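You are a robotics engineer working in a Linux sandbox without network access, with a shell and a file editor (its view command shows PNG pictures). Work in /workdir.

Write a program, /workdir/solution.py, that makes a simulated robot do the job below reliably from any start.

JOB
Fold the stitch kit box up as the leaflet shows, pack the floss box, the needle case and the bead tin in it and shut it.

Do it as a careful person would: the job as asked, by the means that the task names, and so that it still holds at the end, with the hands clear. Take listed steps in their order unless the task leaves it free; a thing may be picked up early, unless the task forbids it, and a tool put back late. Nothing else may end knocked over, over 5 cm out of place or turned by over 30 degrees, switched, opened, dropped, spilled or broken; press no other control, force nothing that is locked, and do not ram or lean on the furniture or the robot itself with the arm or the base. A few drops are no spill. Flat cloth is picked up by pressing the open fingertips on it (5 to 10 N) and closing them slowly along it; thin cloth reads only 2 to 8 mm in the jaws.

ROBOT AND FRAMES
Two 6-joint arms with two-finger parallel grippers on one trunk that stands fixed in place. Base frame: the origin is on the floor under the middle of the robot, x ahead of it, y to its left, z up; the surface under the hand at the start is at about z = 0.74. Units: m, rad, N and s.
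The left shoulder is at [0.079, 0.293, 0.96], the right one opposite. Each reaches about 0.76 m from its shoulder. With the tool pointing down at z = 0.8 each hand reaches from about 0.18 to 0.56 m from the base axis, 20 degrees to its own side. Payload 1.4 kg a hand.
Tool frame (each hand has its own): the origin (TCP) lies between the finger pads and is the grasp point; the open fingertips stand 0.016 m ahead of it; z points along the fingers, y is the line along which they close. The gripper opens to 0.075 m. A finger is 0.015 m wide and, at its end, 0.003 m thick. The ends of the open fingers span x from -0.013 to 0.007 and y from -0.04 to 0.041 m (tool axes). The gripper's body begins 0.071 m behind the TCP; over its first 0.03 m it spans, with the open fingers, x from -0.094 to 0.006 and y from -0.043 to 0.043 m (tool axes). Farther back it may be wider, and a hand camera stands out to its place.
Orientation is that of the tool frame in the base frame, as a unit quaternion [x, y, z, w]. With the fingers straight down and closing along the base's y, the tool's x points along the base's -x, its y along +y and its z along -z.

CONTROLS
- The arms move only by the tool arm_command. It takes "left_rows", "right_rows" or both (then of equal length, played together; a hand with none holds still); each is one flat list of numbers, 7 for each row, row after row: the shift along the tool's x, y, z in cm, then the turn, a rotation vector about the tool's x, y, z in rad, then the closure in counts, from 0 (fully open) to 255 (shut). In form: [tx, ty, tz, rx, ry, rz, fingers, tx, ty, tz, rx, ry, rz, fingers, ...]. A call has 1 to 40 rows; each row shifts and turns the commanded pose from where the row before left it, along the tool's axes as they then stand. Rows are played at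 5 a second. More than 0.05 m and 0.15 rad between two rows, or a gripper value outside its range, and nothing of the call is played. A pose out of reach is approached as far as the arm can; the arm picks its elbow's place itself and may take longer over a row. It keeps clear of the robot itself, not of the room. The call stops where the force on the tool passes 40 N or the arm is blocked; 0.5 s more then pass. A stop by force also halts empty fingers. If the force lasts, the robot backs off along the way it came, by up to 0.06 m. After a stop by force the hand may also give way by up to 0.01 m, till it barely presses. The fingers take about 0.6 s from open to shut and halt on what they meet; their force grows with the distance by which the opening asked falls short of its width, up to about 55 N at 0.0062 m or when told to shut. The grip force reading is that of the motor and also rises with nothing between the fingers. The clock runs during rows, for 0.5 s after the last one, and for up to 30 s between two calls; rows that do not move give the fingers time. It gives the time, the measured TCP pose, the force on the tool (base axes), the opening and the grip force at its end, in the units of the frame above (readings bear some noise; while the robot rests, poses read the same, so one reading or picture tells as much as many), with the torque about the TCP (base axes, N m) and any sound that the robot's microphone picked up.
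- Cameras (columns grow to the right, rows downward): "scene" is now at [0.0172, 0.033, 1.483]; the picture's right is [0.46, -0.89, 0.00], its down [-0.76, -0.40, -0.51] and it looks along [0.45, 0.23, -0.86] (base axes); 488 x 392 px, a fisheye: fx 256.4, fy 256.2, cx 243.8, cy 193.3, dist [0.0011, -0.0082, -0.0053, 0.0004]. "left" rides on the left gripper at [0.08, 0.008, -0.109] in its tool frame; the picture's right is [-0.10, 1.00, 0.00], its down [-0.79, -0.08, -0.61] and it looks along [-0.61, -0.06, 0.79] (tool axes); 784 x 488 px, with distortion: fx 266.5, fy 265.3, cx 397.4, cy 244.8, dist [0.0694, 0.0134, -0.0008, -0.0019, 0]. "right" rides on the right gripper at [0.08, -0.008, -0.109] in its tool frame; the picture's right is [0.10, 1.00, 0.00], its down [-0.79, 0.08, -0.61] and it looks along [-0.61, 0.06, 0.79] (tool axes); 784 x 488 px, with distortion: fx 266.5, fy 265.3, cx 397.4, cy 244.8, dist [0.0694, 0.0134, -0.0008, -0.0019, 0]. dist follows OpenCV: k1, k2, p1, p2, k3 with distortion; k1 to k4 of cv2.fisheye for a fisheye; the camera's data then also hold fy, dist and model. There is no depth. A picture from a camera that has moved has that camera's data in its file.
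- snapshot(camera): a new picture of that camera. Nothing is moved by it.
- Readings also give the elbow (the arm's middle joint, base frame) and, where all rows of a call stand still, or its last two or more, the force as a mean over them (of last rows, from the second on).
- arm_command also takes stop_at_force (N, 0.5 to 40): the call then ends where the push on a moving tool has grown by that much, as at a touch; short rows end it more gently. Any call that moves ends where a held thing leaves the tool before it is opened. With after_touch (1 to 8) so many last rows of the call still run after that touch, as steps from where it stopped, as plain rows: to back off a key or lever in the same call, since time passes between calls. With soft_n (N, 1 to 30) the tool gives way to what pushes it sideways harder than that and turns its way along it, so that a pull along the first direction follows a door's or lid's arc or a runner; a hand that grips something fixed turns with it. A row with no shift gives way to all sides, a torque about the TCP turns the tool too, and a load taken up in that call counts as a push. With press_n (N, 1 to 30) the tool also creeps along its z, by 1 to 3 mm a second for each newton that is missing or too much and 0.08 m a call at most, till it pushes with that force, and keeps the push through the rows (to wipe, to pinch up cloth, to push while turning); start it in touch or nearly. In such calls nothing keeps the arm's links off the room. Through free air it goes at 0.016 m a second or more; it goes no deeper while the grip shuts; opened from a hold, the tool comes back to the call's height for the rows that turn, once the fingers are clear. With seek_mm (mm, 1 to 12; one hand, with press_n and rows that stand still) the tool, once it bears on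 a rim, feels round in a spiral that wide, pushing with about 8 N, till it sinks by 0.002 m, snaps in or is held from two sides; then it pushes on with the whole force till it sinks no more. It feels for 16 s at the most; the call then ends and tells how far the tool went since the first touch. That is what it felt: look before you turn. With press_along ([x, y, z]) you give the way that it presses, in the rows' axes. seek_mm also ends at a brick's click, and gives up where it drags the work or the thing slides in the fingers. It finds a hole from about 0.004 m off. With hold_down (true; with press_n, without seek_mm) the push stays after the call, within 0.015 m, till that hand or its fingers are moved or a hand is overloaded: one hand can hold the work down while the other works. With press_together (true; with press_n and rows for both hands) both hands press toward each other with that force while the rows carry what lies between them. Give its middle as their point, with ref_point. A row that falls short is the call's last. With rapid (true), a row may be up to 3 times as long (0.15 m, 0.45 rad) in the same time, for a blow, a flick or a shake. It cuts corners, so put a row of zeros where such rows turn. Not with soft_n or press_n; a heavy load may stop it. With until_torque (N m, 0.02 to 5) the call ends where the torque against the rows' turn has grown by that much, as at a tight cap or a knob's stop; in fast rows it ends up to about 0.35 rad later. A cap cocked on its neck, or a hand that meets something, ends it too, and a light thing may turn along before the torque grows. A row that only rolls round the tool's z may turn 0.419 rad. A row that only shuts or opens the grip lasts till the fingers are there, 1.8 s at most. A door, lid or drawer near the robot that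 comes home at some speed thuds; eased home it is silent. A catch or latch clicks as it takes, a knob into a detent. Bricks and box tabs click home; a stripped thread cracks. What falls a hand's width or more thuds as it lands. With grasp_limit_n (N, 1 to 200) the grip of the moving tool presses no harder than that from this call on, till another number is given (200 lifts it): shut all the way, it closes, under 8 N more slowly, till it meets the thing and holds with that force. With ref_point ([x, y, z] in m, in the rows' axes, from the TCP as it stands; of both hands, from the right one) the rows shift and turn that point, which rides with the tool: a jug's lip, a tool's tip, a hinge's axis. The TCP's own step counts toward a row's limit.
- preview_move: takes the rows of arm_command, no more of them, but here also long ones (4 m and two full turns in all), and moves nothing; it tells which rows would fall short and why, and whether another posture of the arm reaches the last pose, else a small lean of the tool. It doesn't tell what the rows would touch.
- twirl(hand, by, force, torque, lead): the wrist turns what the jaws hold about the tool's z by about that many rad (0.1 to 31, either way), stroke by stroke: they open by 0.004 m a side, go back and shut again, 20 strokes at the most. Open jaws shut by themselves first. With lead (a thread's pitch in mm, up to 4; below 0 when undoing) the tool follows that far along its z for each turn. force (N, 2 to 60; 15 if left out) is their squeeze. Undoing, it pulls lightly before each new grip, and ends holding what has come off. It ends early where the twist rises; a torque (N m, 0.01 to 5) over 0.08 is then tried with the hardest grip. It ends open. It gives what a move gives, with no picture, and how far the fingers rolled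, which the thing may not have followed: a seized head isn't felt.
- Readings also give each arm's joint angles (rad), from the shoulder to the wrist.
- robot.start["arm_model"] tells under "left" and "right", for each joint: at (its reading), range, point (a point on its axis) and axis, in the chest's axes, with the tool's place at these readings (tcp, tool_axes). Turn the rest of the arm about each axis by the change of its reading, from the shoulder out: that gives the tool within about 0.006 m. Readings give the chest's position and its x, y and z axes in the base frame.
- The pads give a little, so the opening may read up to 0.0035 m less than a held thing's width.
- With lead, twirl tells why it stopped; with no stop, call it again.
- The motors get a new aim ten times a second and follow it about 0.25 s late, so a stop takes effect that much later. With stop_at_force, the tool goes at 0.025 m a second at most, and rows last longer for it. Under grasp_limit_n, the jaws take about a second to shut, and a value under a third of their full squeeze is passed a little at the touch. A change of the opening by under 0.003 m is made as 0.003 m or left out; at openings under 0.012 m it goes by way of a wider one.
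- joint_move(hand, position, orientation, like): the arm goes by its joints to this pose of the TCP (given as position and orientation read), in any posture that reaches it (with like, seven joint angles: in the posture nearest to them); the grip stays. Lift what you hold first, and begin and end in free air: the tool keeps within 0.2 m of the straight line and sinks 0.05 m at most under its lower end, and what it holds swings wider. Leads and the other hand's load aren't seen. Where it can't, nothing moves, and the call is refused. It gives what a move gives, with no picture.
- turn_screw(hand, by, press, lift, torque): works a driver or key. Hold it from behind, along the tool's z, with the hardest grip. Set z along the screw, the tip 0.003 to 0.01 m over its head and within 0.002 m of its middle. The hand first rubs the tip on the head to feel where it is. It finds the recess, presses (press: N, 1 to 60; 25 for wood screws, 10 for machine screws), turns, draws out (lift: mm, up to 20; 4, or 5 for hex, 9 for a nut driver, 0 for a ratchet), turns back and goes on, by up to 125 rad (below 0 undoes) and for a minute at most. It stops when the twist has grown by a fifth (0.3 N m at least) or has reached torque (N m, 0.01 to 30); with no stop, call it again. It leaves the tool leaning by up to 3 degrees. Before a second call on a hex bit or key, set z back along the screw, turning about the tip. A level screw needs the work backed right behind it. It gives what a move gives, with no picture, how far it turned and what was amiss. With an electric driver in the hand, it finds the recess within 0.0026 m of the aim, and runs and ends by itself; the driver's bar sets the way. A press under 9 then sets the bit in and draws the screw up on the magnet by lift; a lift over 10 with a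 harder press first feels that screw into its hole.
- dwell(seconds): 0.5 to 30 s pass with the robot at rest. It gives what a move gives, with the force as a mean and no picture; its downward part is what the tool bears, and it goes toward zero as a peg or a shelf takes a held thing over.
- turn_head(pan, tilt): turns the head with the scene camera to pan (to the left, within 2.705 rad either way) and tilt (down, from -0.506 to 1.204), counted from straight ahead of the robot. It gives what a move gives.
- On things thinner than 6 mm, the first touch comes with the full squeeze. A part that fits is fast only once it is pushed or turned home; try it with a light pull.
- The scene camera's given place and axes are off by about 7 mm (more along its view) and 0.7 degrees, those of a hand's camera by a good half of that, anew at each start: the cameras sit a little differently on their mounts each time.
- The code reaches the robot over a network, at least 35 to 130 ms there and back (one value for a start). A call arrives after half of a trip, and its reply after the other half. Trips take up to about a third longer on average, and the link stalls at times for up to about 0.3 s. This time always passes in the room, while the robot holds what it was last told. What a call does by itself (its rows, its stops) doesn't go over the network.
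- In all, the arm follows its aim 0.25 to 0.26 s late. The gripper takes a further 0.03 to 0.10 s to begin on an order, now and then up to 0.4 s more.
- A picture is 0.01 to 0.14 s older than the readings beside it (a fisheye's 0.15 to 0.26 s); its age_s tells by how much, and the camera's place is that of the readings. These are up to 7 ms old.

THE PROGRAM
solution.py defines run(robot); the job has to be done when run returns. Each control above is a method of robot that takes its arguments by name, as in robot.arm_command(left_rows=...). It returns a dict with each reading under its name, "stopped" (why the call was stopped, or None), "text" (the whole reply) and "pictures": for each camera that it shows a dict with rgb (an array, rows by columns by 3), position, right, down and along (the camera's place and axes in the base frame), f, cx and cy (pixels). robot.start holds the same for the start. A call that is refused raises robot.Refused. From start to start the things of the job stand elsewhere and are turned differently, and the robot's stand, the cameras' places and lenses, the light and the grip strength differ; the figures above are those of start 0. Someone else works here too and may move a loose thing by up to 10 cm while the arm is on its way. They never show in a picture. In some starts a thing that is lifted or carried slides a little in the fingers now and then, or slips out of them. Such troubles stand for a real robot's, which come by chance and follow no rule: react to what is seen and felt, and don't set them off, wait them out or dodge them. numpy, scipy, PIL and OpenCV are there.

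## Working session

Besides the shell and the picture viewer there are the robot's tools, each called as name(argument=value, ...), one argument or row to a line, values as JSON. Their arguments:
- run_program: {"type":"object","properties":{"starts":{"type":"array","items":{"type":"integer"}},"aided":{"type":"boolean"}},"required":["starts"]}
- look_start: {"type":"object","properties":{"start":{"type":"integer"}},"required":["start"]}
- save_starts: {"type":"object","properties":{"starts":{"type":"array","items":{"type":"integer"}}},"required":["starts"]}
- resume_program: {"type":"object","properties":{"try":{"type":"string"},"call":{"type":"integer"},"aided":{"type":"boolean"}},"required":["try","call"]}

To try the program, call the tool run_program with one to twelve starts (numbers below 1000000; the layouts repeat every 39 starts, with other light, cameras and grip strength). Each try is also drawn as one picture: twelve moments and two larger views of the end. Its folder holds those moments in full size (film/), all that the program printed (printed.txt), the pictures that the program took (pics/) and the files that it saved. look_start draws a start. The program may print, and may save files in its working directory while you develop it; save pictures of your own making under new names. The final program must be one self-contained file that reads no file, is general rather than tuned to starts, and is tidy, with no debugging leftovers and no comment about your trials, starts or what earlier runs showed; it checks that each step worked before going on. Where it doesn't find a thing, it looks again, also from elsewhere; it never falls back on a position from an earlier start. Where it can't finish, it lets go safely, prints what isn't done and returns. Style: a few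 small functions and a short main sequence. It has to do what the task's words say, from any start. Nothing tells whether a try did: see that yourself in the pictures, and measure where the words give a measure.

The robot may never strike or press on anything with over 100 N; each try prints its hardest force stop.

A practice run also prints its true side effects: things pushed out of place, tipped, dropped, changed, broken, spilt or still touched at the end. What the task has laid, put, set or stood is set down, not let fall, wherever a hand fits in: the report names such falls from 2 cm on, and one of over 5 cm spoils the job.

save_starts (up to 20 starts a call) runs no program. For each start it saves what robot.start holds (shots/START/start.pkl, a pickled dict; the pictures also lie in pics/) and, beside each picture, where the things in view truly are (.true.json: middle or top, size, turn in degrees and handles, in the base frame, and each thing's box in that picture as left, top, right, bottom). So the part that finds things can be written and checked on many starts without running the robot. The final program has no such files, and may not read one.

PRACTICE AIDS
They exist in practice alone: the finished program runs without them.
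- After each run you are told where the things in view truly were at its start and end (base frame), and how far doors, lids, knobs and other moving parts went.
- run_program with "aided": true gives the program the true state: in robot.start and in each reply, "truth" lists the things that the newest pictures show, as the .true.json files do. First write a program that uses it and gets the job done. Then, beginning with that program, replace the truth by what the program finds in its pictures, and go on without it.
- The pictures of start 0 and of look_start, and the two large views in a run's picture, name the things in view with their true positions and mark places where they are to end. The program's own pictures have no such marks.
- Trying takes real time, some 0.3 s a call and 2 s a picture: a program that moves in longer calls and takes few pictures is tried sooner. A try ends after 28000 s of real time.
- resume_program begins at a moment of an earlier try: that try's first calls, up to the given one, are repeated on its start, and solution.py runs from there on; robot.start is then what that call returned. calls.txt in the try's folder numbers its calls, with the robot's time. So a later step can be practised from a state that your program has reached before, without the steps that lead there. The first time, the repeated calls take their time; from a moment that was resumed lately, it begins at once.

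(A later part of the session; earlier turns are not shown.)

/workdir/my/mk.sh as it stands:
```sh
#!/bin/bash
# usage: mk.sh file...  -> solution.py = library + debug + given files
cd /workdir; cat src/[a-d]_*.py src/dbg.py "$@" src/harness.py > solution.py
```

```bash
cd /workdir; ls; wc -l src/*.py my/e2.py; cat my/r.sh; cat src/a_geom.py src/b_vis.py
```

```text
my
pics
runs
shots
solution.py
src
start0
   98 src/a_geom.py
  210 src/b_vis.py
  183 src/c_arm.py
  311 src/d_job.py
   68 src/dbg.py
   27 src/harness.py
   78 my/e2.py
  975 total
#!/bin/bash
# r.sh RESUME_PKL|None "stage,stage"
cd /workdir; R=None; [ "$1" != None ] && R="'/workdir/$(ls runs/$1.pkl)'"
echo "RESUME=$R; STAGES=[$2]" > my/_st.py; my/mk.sh my/e2.py my/_st.py; python3 -c "import ast;ast.parse(open('solution.py').read())"
import re

import cv2
import numpy as np
from scipy.spatial.transform import Rotation

# Lengths are in mm and angles in degrees; heights count from the table top.
TABLE_Z = 740.0
X, Y, Z = np.eye(3)


def unit(v):
    return np.asarray(v, float) / np.linalg.norm(v)


def rot(axis, deg):
    return Rotation.from_rotvec(unit(axis) * np.radians(deg)).as_matrix()


def frame(R=np.eye(3), p=(0, 0, 0)):
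    T = np.eye(4)
    T[:3, :3], T[:3, 3] = R, p
    return T


def about(R, point):
    """The rigid motion that turns by R round a point."""
    return frame(R, point - R @ point)


def apply(T, points):
    return np.asarray(points, float) @ T[:3, :3].T + T[:3, 3]


def flat_frame(x, y, yaw):
    return frame(rot(Z, yaw), (x, y, 0))


def wrap(deg):
    return (deg + 180) % 360 - 180


# ---------------------------------------------------------------- the blank
# Box axes: u along the front wall, v from the front wall to the lid, z up.
CARD = 2.8


def mirrored(half):
    return half + [(-u, v) for u, v in half[::-1]]


def make_panels():
    """name: (parent, a point of its crease, direction away from the crease, outline)"""
    panels = {
        'base': (None, None, None, mirrored([(86.5, -71.6), (86.5, 71.6)])),
        'front': ('base', (0, -71.6), (0, -1), mirrored([(87.8, -119.6), (87.8, -71.6)])),
        'top': ('front', (0, -119.6), (0, -1), mirrored([(84.5, -126.5), (84.5, -119.6)])),
        'inner': ('top', (0, -126.5), (0, -1), mirrored([(81, -170.9), (84.2, -126.5)])),
        'back': ('base', (0, 71.6), (0, 1), mirrored([(86.7, 71.6), (86.7, 119.6)])),
        'lid': ('back', (0, 119.6), (0, 1), mirrored([(83.2, 119.6), (83.2, 252.5)])),
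        'flap': ('lid', (0, 252.5), (0, 1), mirrored([(77, 252.5), (77, 272), (73, 285), (65, 292.5)])),
    }
    halves = {
        'side': ('base', (86.5, 0), (1, 0), [(86.5, -68.2), (134.4, -68.2), (134.4, 68.2), (86.5, 68.2)]),
        'front ear': ('side', (0, -68.2), (0, -1), [(90.7, -68.2), (90.7, -126.6), (122.1, -126.6), (132.4, -106.7), (132.6, -68.2)]),
        'back ear': ('side', (0, 68.2), (0, 1), [(90.2, 68.2), (132.6, 68.2), (132.6, 101.7), (122.5, 122.4), (90.2, 122.4)]),
        'wing': ('lid', (82, 0), (1, 0), [(83.2, 125.2), (93, 127.4), (101.4, 133.6), (113.4, 150.3), (122.1, 167.7), (122.1, 229.2), (83.2, 244.2)]),
        'tab': ('inner', None, None, [(31, -174.4), (64, -174.4), (64, -170.9), (31, -170.9)]),
    }
    for s in (-1, 1):
        for name, (parent, point, out, outline) in halves.items():
            panels[name, s] = ((parent, s) if parent in halves else parent,
                               point and (s * point[0], point[1]), out and (s * out[0], out[1]),
                               [(s * u, v) for u, v in outline[::s]])
    return panels


PANELS = make_panels()
CREASES = [name for name, panel in PANELS.items() if panel[1]]
SLOTS = [[(s * 30, -67.6), (s * 66.5, -67.6), (s * 66.5, -62.9), (s * 30, -62.9)][::-s] for s in (-1, 1)]


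def crease(name):
    """A point and the axis of a panel's crease in the flat blank, and the way out from it."""
    _, point, out, _ = PANELS[name]
    out = np.array([*out, 0.0])
    return np.array([*point, CARD / 2]), np.cross(out, Z), out


def panel_frames(root, folds):
    """For each panel, the motion that takes it from the flat blank to its place."""
    frames = {}
    for name, (parent, point, _, _) in PANELS.items():
        frames[name] = frames[parent] if parent else root
        if point:
            point, axis, _ = crease(name)
            frames[name] = frames[name] @ about(rot(axis, folds[name]), point)
    return frames


# ---------------------------------------------------------------- pictures
class View:
    """A picture, undistorted and white-balanced, with its camera's place."""

    def __init__(self, picture, pivot=None):
        rgb = picture['rgb']
        h, w = rgb.shape[:2]
        K = np.array([[picture['f'], 0, picture['cx']], [0, picture['fy'], picture['cy']], [0, 0, 1.0]])
        fisheye = picture['model'] == 'fisheye'
        self.f = picture['f'] * (1.5 if fisheye else 1)
        self.size = (2 * w, 2 * h) if fisheye else (w, h)
        self.centre = np.array(self.size) / 2
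        pinhole = np.array([[self.f, 0, self.centre[0]], [0, self.f, self.centre[1]], [0, 0, 1]])
        undistort = cv2.fisheye.initUndistortRectifyMap if fisheye else cv2.initUndistortRectifyMap
        maps = undistort(K, np.array(picture['dist'], float), np.eye(3), pinhole, self.size, cv2.CV_32FC1)
        rgb = cv2.remap(cv2.GaussianBlur(rgb.astype(np.float32), (0, 0), 0.6), *maps, cv2.INTER_LINEAR)
        sample = rgb[::4, ::4].reshape(-1, 3)
        total = sample.sum(1)
        grey = (np.ptp(sample, axis=1) < 0.07 * total) & (total > 30)
        white = np.median(sample[grey & (total >= np.percentile(total[grey], 75))], 0)
        self.rgb = rgb / white.astype(np.float32)
        r, g, b = cv2.split(self.rgb)
        self.light = (r + g + b) / 3
        brown = np.minimum(r - b, 2.6 * np.minimum(g - b, r - g + 0.02)) / (self.light + 0.03)
        self.card = np.clip((brown - 0.16) / 0.12, -1, 1)
        self.card[self.card < 0] *= np.clip((self.light[self.card < 0] - 0.27) / 0.15, 0, 1)
        axes = np.column_stack([picture[k] for k in ('right', 'down', 'along')])
        self.read = frame(Rotation.from_matrix(axes).as_matrix(), np.array(picture['position']) * 1000 - TABLE_Z * Z)
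        self.pivot = self.read[:3, 3] if pivot is None else pivot
        self.spread = np.array([7, 7, 9, 0.7, 0.7, 0.7] if fisheye else [8, 8, 8, 4, 4, 4])
        self.prior = np.zeros(6)
        self.error = np.zeros(6)

    def correction(self):
        """The motion from where the camera is read to where it truly is."""
        turn = Rotation.from_rotvec(np.radians(self.error[3:])).as_matrix()
        return frame(p=self.error[:3]) @ about(turn, self.pivot)

    def pose(self):
        return self.correction() @ self.read

    def project(self, points):
        q = apply(np.linalg.inv(self.pose()), points)
        return q[:, :2] / np.maximum(q[:, 2:], 1) * self.f + self.centre, q

    def ground(self, pixels, height=0.0):
        """Where the rays through these pixels meet a level plane."""
        T = self.pose()
        rays = np.column_stack([(np.asarray(pixels) - self.centre) / self.f, np.ones(len(pixels))]) @ T[:3, :3].T
        return T[:3, 3] + rays * ((height - T[2, 3]) / np.minimum(rays[:, 2:], -1e-3))

    def inside(self, pixels, margin=2):
        return ((pixels > margin) & (pixels < np.array(self.size) - 1 - margin)).all(-1)


def lookup(image, pixels):
    pixels = np.asarray(pixels, np.float32).reshape(len(pixels), -1, 2)
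    return cv2.remap(image, pixels[..., 0], pixels[..., 1], cv2.INTER_LINEAR)


def rim_samples(outline, spacing=5.0):
    """Points along both faces' edges of a panel, and the edges' directions."""
    points, tangents = [], []
    for a, b in zip(np.array(outline), np.roll(outline, -1, 0)):
        n = max(1, int(np.linalg.norm(b - a) / spacing))
        for z in (0, CARD):
            points += [[*(a + (b - a) * (i + 0.5) / n), z] for i in range(n)]
            tangents += [[*unit(b - a), 0]] * n
    return np.array(points), np.array(tangents)


RIMS = {name: rim_samples(panel[3]) for name, panel in PANELS.items()}
RIMS['base'] = tuple(np.vstack(parts) for parts in zip(RIMS['base'], *[rim_samples(slot, 4) for slot in SLOTS]))
CORNERS = {name: np.array([(*p, z) for p in panel[3] for z in (0, CARD)]) for name, panel in PANELS.items()}


def ancestors(name):
    return [name] + ancestors(PANELS[name][0]) if name else []


def silhouette(view, frames):
    """The pixels that the card would cover."""
    mask = np.zeros(view.size[::-1], np.uint8)
    for name, T in frames.items():
        pixels, q = view.project(apply(T, np.vstack([CORNERS[name], RIMS[name][0]])))
        pixels = pixels[q[:, 2] > 15]
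        if len(pixels) > 2:
            cv2.fillConvexPoly(mask, cv2.convexHull((pixels * 16).astype(np.int32)), 1, shift=4)
        if name == 'base':
            for slot in SLOTS:
                faces = [view.project(apply(T, [(*p, z) for p in slot])) for z in (0, CARD)]
                if min(q[:, 2].min() for _, q in faces) > 15:
                    area, hole = cv2.intersectConvexConvex(*[pixels.astype(np.float32) for pixels, _ in faces])
                    if area > 20:
                        cv2.fillConvexPoly(mask, (hole * 16).astype(np.int32), 0, shift=4)
    return mask.astype(np.float32)


def outline_offsets(view, frames, reach):
    """Seek the card's outline across the model's. Gives, for each point of it: its panel, its
    place, the pixels that it moves per mm, the pixels that it is off and the variance of that."""
    mask = silhouette(view, frames)
    names = np.concatenate([[i] * len(RIMS[name][0]) for i, name in enumerate(frames)])
    points = np.vstack([apply(T, RIMS[name][0]) for name, T in frames.items()])
    tangents = np.vstack([RIMS[name][1] @ T[:3, :3].T for name, T in frames.items()])
    pixels, q = view.project(points)
    along = view.project(points + tangents)[0] - pixels
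    normals = along[:, ::-1] * (1, -1) / (np.linalg.norm(along, axis=1, keepdims=True) + 1e-9)
    ahead, behind = (lookup(mask, pixels + s * 1.5 * normals)[:, 0] for s in (1, -1))
    normals *= np.sign(behind - ahead)[:, None]
    steps = np.arange(-reach, reach) + 0.5
    lines = pixels[:, None] + steps[:, None] * normals[:, None]
    keep = (q[:, 2] > 30) & view.inside(pixels) & (abs(behind - ahead) > 0.7)
    if not keep.any():
        return None
    names, points, q, normals, lines = (a[keep] for a in (names, points, q, normals, lines))
    covered = lookup(mask, lines) > 0.5
    room = np.minimum(*[np.cumprod(half, 1)[:, 2:].sum(1) for half in
                        (covered[:, reach - 1::-1] | (steps[reach:] < 2), ~covered[:, reach:] | (steps[reach:] < 2))]) + 2
    seen = lookup(view.card, lines) * (abs(steps) < room[:, None])
    score = np.cumsum(np.pad(seen, ((0, 0), (1, 0))), 1) * 1.5
    chance = np.exp(score - score.max(1, keepdims=True))
    chance /= chance.sum(1, keepdims=True)
    places = np.arange(-reach, reach + 1)
    offsets = chance @ places
    variance = chance @ places ** 2 - offsets ** 2
    clear = (score.max(1) - np.maximum(score[:, 0], score[:, -1]) > 1.5) & (room > min(reach / 2, 12) - 1)
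    slope = np.column_stack([normals, -(normals * q[:, :2]).sum(1) / q[:, 2]]) * view.f / q[:, 2:]
    return tuple(a[clear] for a in (names, points, slope @ view.pose()[:3, :3].T, offsets, variance))


class Box:
    """What is known of the box: its place on the table and the angle of each fold."""

    def __init__(self, place):
        self.place = np.array(place, float)
        self.folds = dict.fromkeys(CREASES, 0.0)

    def frames(self, folds=None):
        return panel_frames(flat_frame(*self.place), {**self.folds, **(folds or {})})

    def search(self, view, turns=range(0, 360, 5), cell=5):
        """Find the place afresh, by laying the outline over a plan of the table."""
        xs, ys = np.arange(-100, 1000, cell), np.arange(-700, 800, cell)
        plan = lookup(view.card, view.project(np.array([(x, y, 0) for x in xs for y in ys]))[0].reshape(len(xs), -1, 2))
        half, eye, best = 320 // cell, view.pose()[:3, 3], -np.inf
        for yaw in turns:
            shape = np.zeros((2 * half + 1,) * 2, np.uint8)
            for name, T in panel_frames(flat_frame(*self.place[:2], yaw), self.folds).items():
                points = apply(T, CORNERS[name])
                shadow = (eye + (points - eye) * eye[2] / (eye[2] - points[:, 2:]))[:, :2] - self.place[:2]
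                cv2.fillConvexPoly(shape, cv2.convexHull(np.round(shadow[:, ::-1] / cell + half).astype(np.int32)), 1)
            pattern = 1.5 * shape - 0.5 * cv2.dilate(shape, np.ones((7, 7)))
            _, score, _, (j, i) = cv2.minMaxLoc(cv2.matchTemplate(plan, pattern.astype(np.float32), cv2.TM_CCORR))
            if score > best:
                best, place, share = score, (xs[i + half], ys[j + half], wrap(yaw)), score / shape.sum()
        self.place = np.array(place, float)
        return share

    def scan(self, views, name, angles):
        """Set a fold to that of these angles whose outline agrees best with the pictures."""
        def agreement(angle):
            self.folds[name] = angle
            return sum((silhouette(view, self.frames()) * view.card).sum() for view in views)
        self.folds[name] = float(max(angles, key=agreement))

    def fit(self, views, moved=(5, 5, 3), loose=None, reaches=(48, 32, 24, 16, 10, 6, 6, 4, 4)):
        """Fit the place, the folds in `loose` (name: spread) and the cameras' errors to pictures."""
        loose = loose or {}
        spread = np.concatenate([moved, list(loose.values())] + [v.spread for v in views])
        prior = np.concatenate([self.place, [self.folds[n] for n in loose]] + [v.prior for v in views])
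        state = np.concatenate([prior[:3 + len(loose)]] + [v.error for v in views])
        for reach in reaches:
            frames = self.frames()
            rows = [r for r in (self.equations(frames, v, i, len(views), loose, reach) for i, v in enumerate(views)) if r]
            if not rows:
                return 0
            J, offsets, variance = (np.concatenate(part) for part in zip(*rows))
            step = np.zeros(len(state))
            for _ in range(6):
                scale = variance + (reach / 5) ** 2
                weight = 0.1 / scale / (1 + (offsets - J @ step) ** 2 / scale) ** 2
                step = np.linalg.solve(J.T @ (J * weight[:, None]) + np.diag(spread ** -2.0),
                                       J.T @ (weight * offsets) + (prior - state) / spread ** 2)
            state += step
            self.place = state[:3].copy()
            self.folds.update(zip(loose, state[3:]))
            for view, error in zip(views, state[3 + len(loose):].reshape(-1, 6)):
                view.error = error.copy()
        return int((abs(offsets - J @ step) < 2).sum())

    def equations(self, frames, view, index, count, loose, reach):
        found = outline_offsets(view, frames, reach)
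        if found is None:
            return None
        names, points, slope, offsets, variance = found

        def turning(point):
            return np.cross(points - point, slope) * np.pi / 180

        columns = [slope[:, :2], turning(frames['base'][:3, 3])[:, 2]]
        for name in loose:
            point, axis, _ = crease(name)
            carried = np.array([name in ancestors(n) for n in frames])[names]
            columns.append(turning(apply(frames[name], point)) @ (frames[name][:3, :3] @ axis) * carried)
        cameras = np.zeros((len(points), count, 6))
        cameras[:, index] = -np.column_stack([slope, turning(view.pivot + view.error[:3])])
        return np.column_stack(columns + [cameras.reshape(len(points), 6 * count)]), offsets, variance
```

```bash
cd /workdir; cat src/c_arm.py
```

```text
# ---------------------------------------------------------------- the arms
TIP = frame(p=(0, 0, 16))
JOINTS = [0, 1, 3, 4, 5, 6]
STIFFNESS = np.array([72, 72, 72, 9, 9, 9]) * 1000.0  # of the joints, in N mm / rad


def rotvec(R):
    return Rotation.from_matrix(R).as_rotvec()


def turned(vector):
    return Rotation.from_rotvec(vector).as_matrix()


def pose(tip, along=-Z, closing=Y):
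    """A fingertip pose from the way the fingers point and the line on which they close."""
    z = unit(along)
    y = unit(closing - z * (z @ closing))
    return frame(np.column_stack([np.cross(y, z), y, z]), tip)


def blend(A, B, share):
    return frame(turned(share * rotvec(B[:3, :3] @ A[:3, :3].T)) @ A[:3, :3], A[:3, 3] + share * (B[:3, 3] - A[:3, 3]))


def between(start, goal, speed, turn):
    """Even steps from one state to another; a state gives each hand's (command, gap)."""
    legs = [(hand, *start[hand], *goal[hand]) for hand in goal]
    count = max(max(np.linalg.norm(B[:3, 3] - A[:3, 3]) / speed, np.degrees(np.linalg.norm(rotvec(A[:3, :3].T @ B[:3, :3]))) / turn)
                for _, A, _, B, _ in legs)
    return [{hand: (blend(A, B, share), a + share * (b - a)) for hand, A, a, B, b in legs}
            for share in np.linspace(0, 1, max(1, int(np.ceil(count))) + 1)[1:]]


class Hand:
    """One arm. Its poses are those of the point between the fingertips."""

    def __init__(self, name, start):
        self.name = name
        self.side = 1 if name == 'left' else -1
        model = start['arm_model'][name]
        chest = np.array(start['chest position']) * 1000 - TABLE_Z * Z
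        self.rest = np.array(model['at'])[JOINTS]
        self.limits = np.array(model['range'])[JOINTS]
        self.pivots = np.array(model['point'])[JOINTS] * 1000 + chest
        self.axes = np.array([unit(model['axis'][j]) for j in JOINTS])
        self.home = frame(Rotation.from_matrix(np.transpose(model['tool_axes'])).as_matrix(), np.array(model['tcp']) * 1000 + chest) @ TIP
        self.error = np.zeros(6)
        self.mount = np.zeros(3)
        self.note(start)
        self.aim = self.read
        self.gap = 75.0

    def note(self, reply):
        n = self.name
        self.read = frame(Rotation.from_quat(reply[n + '_orientation']).as_matrix(), np.array(reply[n + '_position']) * 1000 - TABLE_Z * Z) @ TIP
        self.joints = np.array(reply[n + '_joint angles'])[JOINTS]
        self.force = np.array(reply[n + '_ft_force'])
        self.width = reply[n + '_grip_width'] * 1000

    def rows(self, steps):
        """The rows that take the command through these (pose, gap) steps."""
        rows = []
        for T, self.gap in steps:
            step = TIP @ np.linalg.inv(self.aim) @ T @ np.linalg.inv(TIP)
            rows += [*step[:3, 3] / 10, *rotvec(step[:3, :3]), np.clip(255 * (1 - self.gap / 75), 0, 255)]
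            self.aim = T
        return [float(value) for value in rows]

    def true(self):
        return frame(turned(np.radians(self.error[3:])) @ self.read[:3, :3], self.read[:3, 3] + self.error[:3])

    def tip(self):
        return self.true()[:3, 3]

    def forward(self, joints):
        """The pose at these joint angles, and its Jacobian."""
        T, pivots, axes = np.eye(4), [], []
        for pivot, axis, angle in zip(self.pivots, self.axes, joints - self.rest):
            pivots.append(apply(T, pivot))
            axes.append(T[:3, :3] @ axis)
            T = T @ about(turned(axis * angle), pivot)
        T = T @ self.home
        return T, np.vstack([np.cross(axes, T[:3, 3] - pivots).T, np.transpose(axes)])

    def solve(self, target):
        """Joint angles for a pose, and the mm by which they miss it."""
        joints, weight = np.array([0.5 * -self.side, 0.9, 1.1, 0.6, 1.57, 0]), np.array([1, 1, 1, 200, 200, 200])
        for _ in range(40):
            T, J = self.forward(joints)
            miss = weight * np.r_[target[:3, 3] - T[:3, 3], rotvec(target[:3, :3] @ T[:3, :3].T)]
            if np.linalg.norm(miss) < 0.1:
                break
            J = J * weight[:, None]
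            step = J.T @ np.linalg.solve(J @ J.T + 100 * np.eye(6), miss)
            joints = np.clip(joints + step / max(1, abs(step).max() / 0.4), *self.limits.T)
        return joints, np.linalg.norm(miss)

    def aim_for(self, target, push=None):
        """The command that brings the fingertips to a true pose while they push with a force."""
        target = frame(turned(-np.radians(self.error[3:])) @ target[:3, :3], target[:3, 3] - self.error[:3])
        if push is None:
            return target
        joints = self.solve(target)[0]
        T, J = self.forward(joints)
        return target @ np.linalg.inv(T) @ self.forward(joints + J[:3].T @ push / STIFFNESS)[0]


class Rig:
    """The robot with its two hands and its cameras."""

    def __init__(self, robot):
        self.robot = robot
        self.left, self.right = self.hands = [Hand(name, robot.start) for name in ('left', 'right')]
        self.head_error = None
        self.heard = []

    def note(self, reply):
        for hand in self.hands:
            hand.note(reply)
        return reply

    def play(self, paths, speed=30, turn=7, wait=0, **options):
        """Move hands together through lists of (command, gap of the fingers), by at most
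        `speed` mm and `turn` degrees a row. Tells whether the moves were made in full."""
        state = {hand: (hand.aim, hand.gap) for hand in self.hands}
        plan = []
        for i in range(max(map(len, paths.values()))):
            goal = {**state, **{hand: path[min(i, len(path) - 1)] for hand, path in paths.items()}}
            plan += between(state, goal, speed, turn)
            state = goal
        plan += [state] * wait
        moving, restarts = list(paths), 0
        while plan:
            rows = {hand.name + '_rows': hand.rows([row[hand] for row in plan[:40]]) for hand in moving}
            reply = self.note(self.robot.arm_command(**rows, **options))
            self.heard += re.findall(r'click|thud|crack', ''.join(re.findall(r'heard:.*', reply['text'])))
            if not reply['stopped'] and 'out of reach' not in reply['text']:
                plan = plan[40:]
                continue
            for hand in self.hands if reply['stopped'] else moving:
                hand.aim = hand.read
            if 'left the tool' not in str(reply['stopped']) or restarts > 3:
                return False
            done = int(re.search(r'row (\d+)', reply['text'])[1]) - 1
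            plan = between({hand: (hand.aim, plan[done][hand][1]) for hand in self.hands}, plan[done], 15, turn) + plan[done + 1:]
            moving, restarts = self.hands, restarts + 1
        return True

    def view(self, hand=None):
        """A new picture from a hand's camera, or from the head's."""
        name = hand.name if hand else 'scene'
        view = View(self.robot.snapshot(camera=name)['pictures'][name], hand and hand.read[:3, 3])
        if hand:
            view.read[:3, 3] += hand.read[:3, :3] @ hand.mount
            view.prior = view.error = hand.error * 0.7
        elif self.head_error is not None:
            view.prior = view.error = self.head_error
            view.spread = view.spread / 20
        return view

    def find_mount(self, hand):
        """Learn how a camera sits on its hand from where it sees the open fingertips."""
        view = self.view(hand)
        view.error = np.zeros(6)
        corners = np.array([(7, -39.3, -1), (7, 39.3, -1)])
        finger = (view.light < 0.36) & (np.ptp(view.rgb, axis=2) < 0.06)
        rays = []
        for x, y in view.project(apply(hand.read, corners))[0].astype(int):
            labels = cv2.connectedComponents(finger[y - 30:y + 30, x - 30:x + 30].astype(np.uint8))[1]
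            if not labels[-1].any():
                return False
            rows, columns = np.nonzero(labels == np.bincount(labels[-1][labels[-1] > 0]).argmax())
            pixel = np.array([columns[rows < rows.min() + 3].mean() + x - 30, rows.min() + y - 30.5])
            rays.append(hand.read[:3, :3].T @ view.read[:3, :3] @ [*(pixel - view.centre) / view.f, 1])
        depths, miss = np.linalg.lstsq(np.column_stack([-rays[0], rays[1]]), corners[1] - corners[0], rcond=None)[:2]
        shift = corners.mean(0) - depths @ rays / 2 - apply(np.linalg.inv(hand.read), view.read[:3, 3])
        if miss[0] > 9 or np.linalg.norm(shift) > 20:
            return False
        hand.mount = hand.mount + shift
        return True
```

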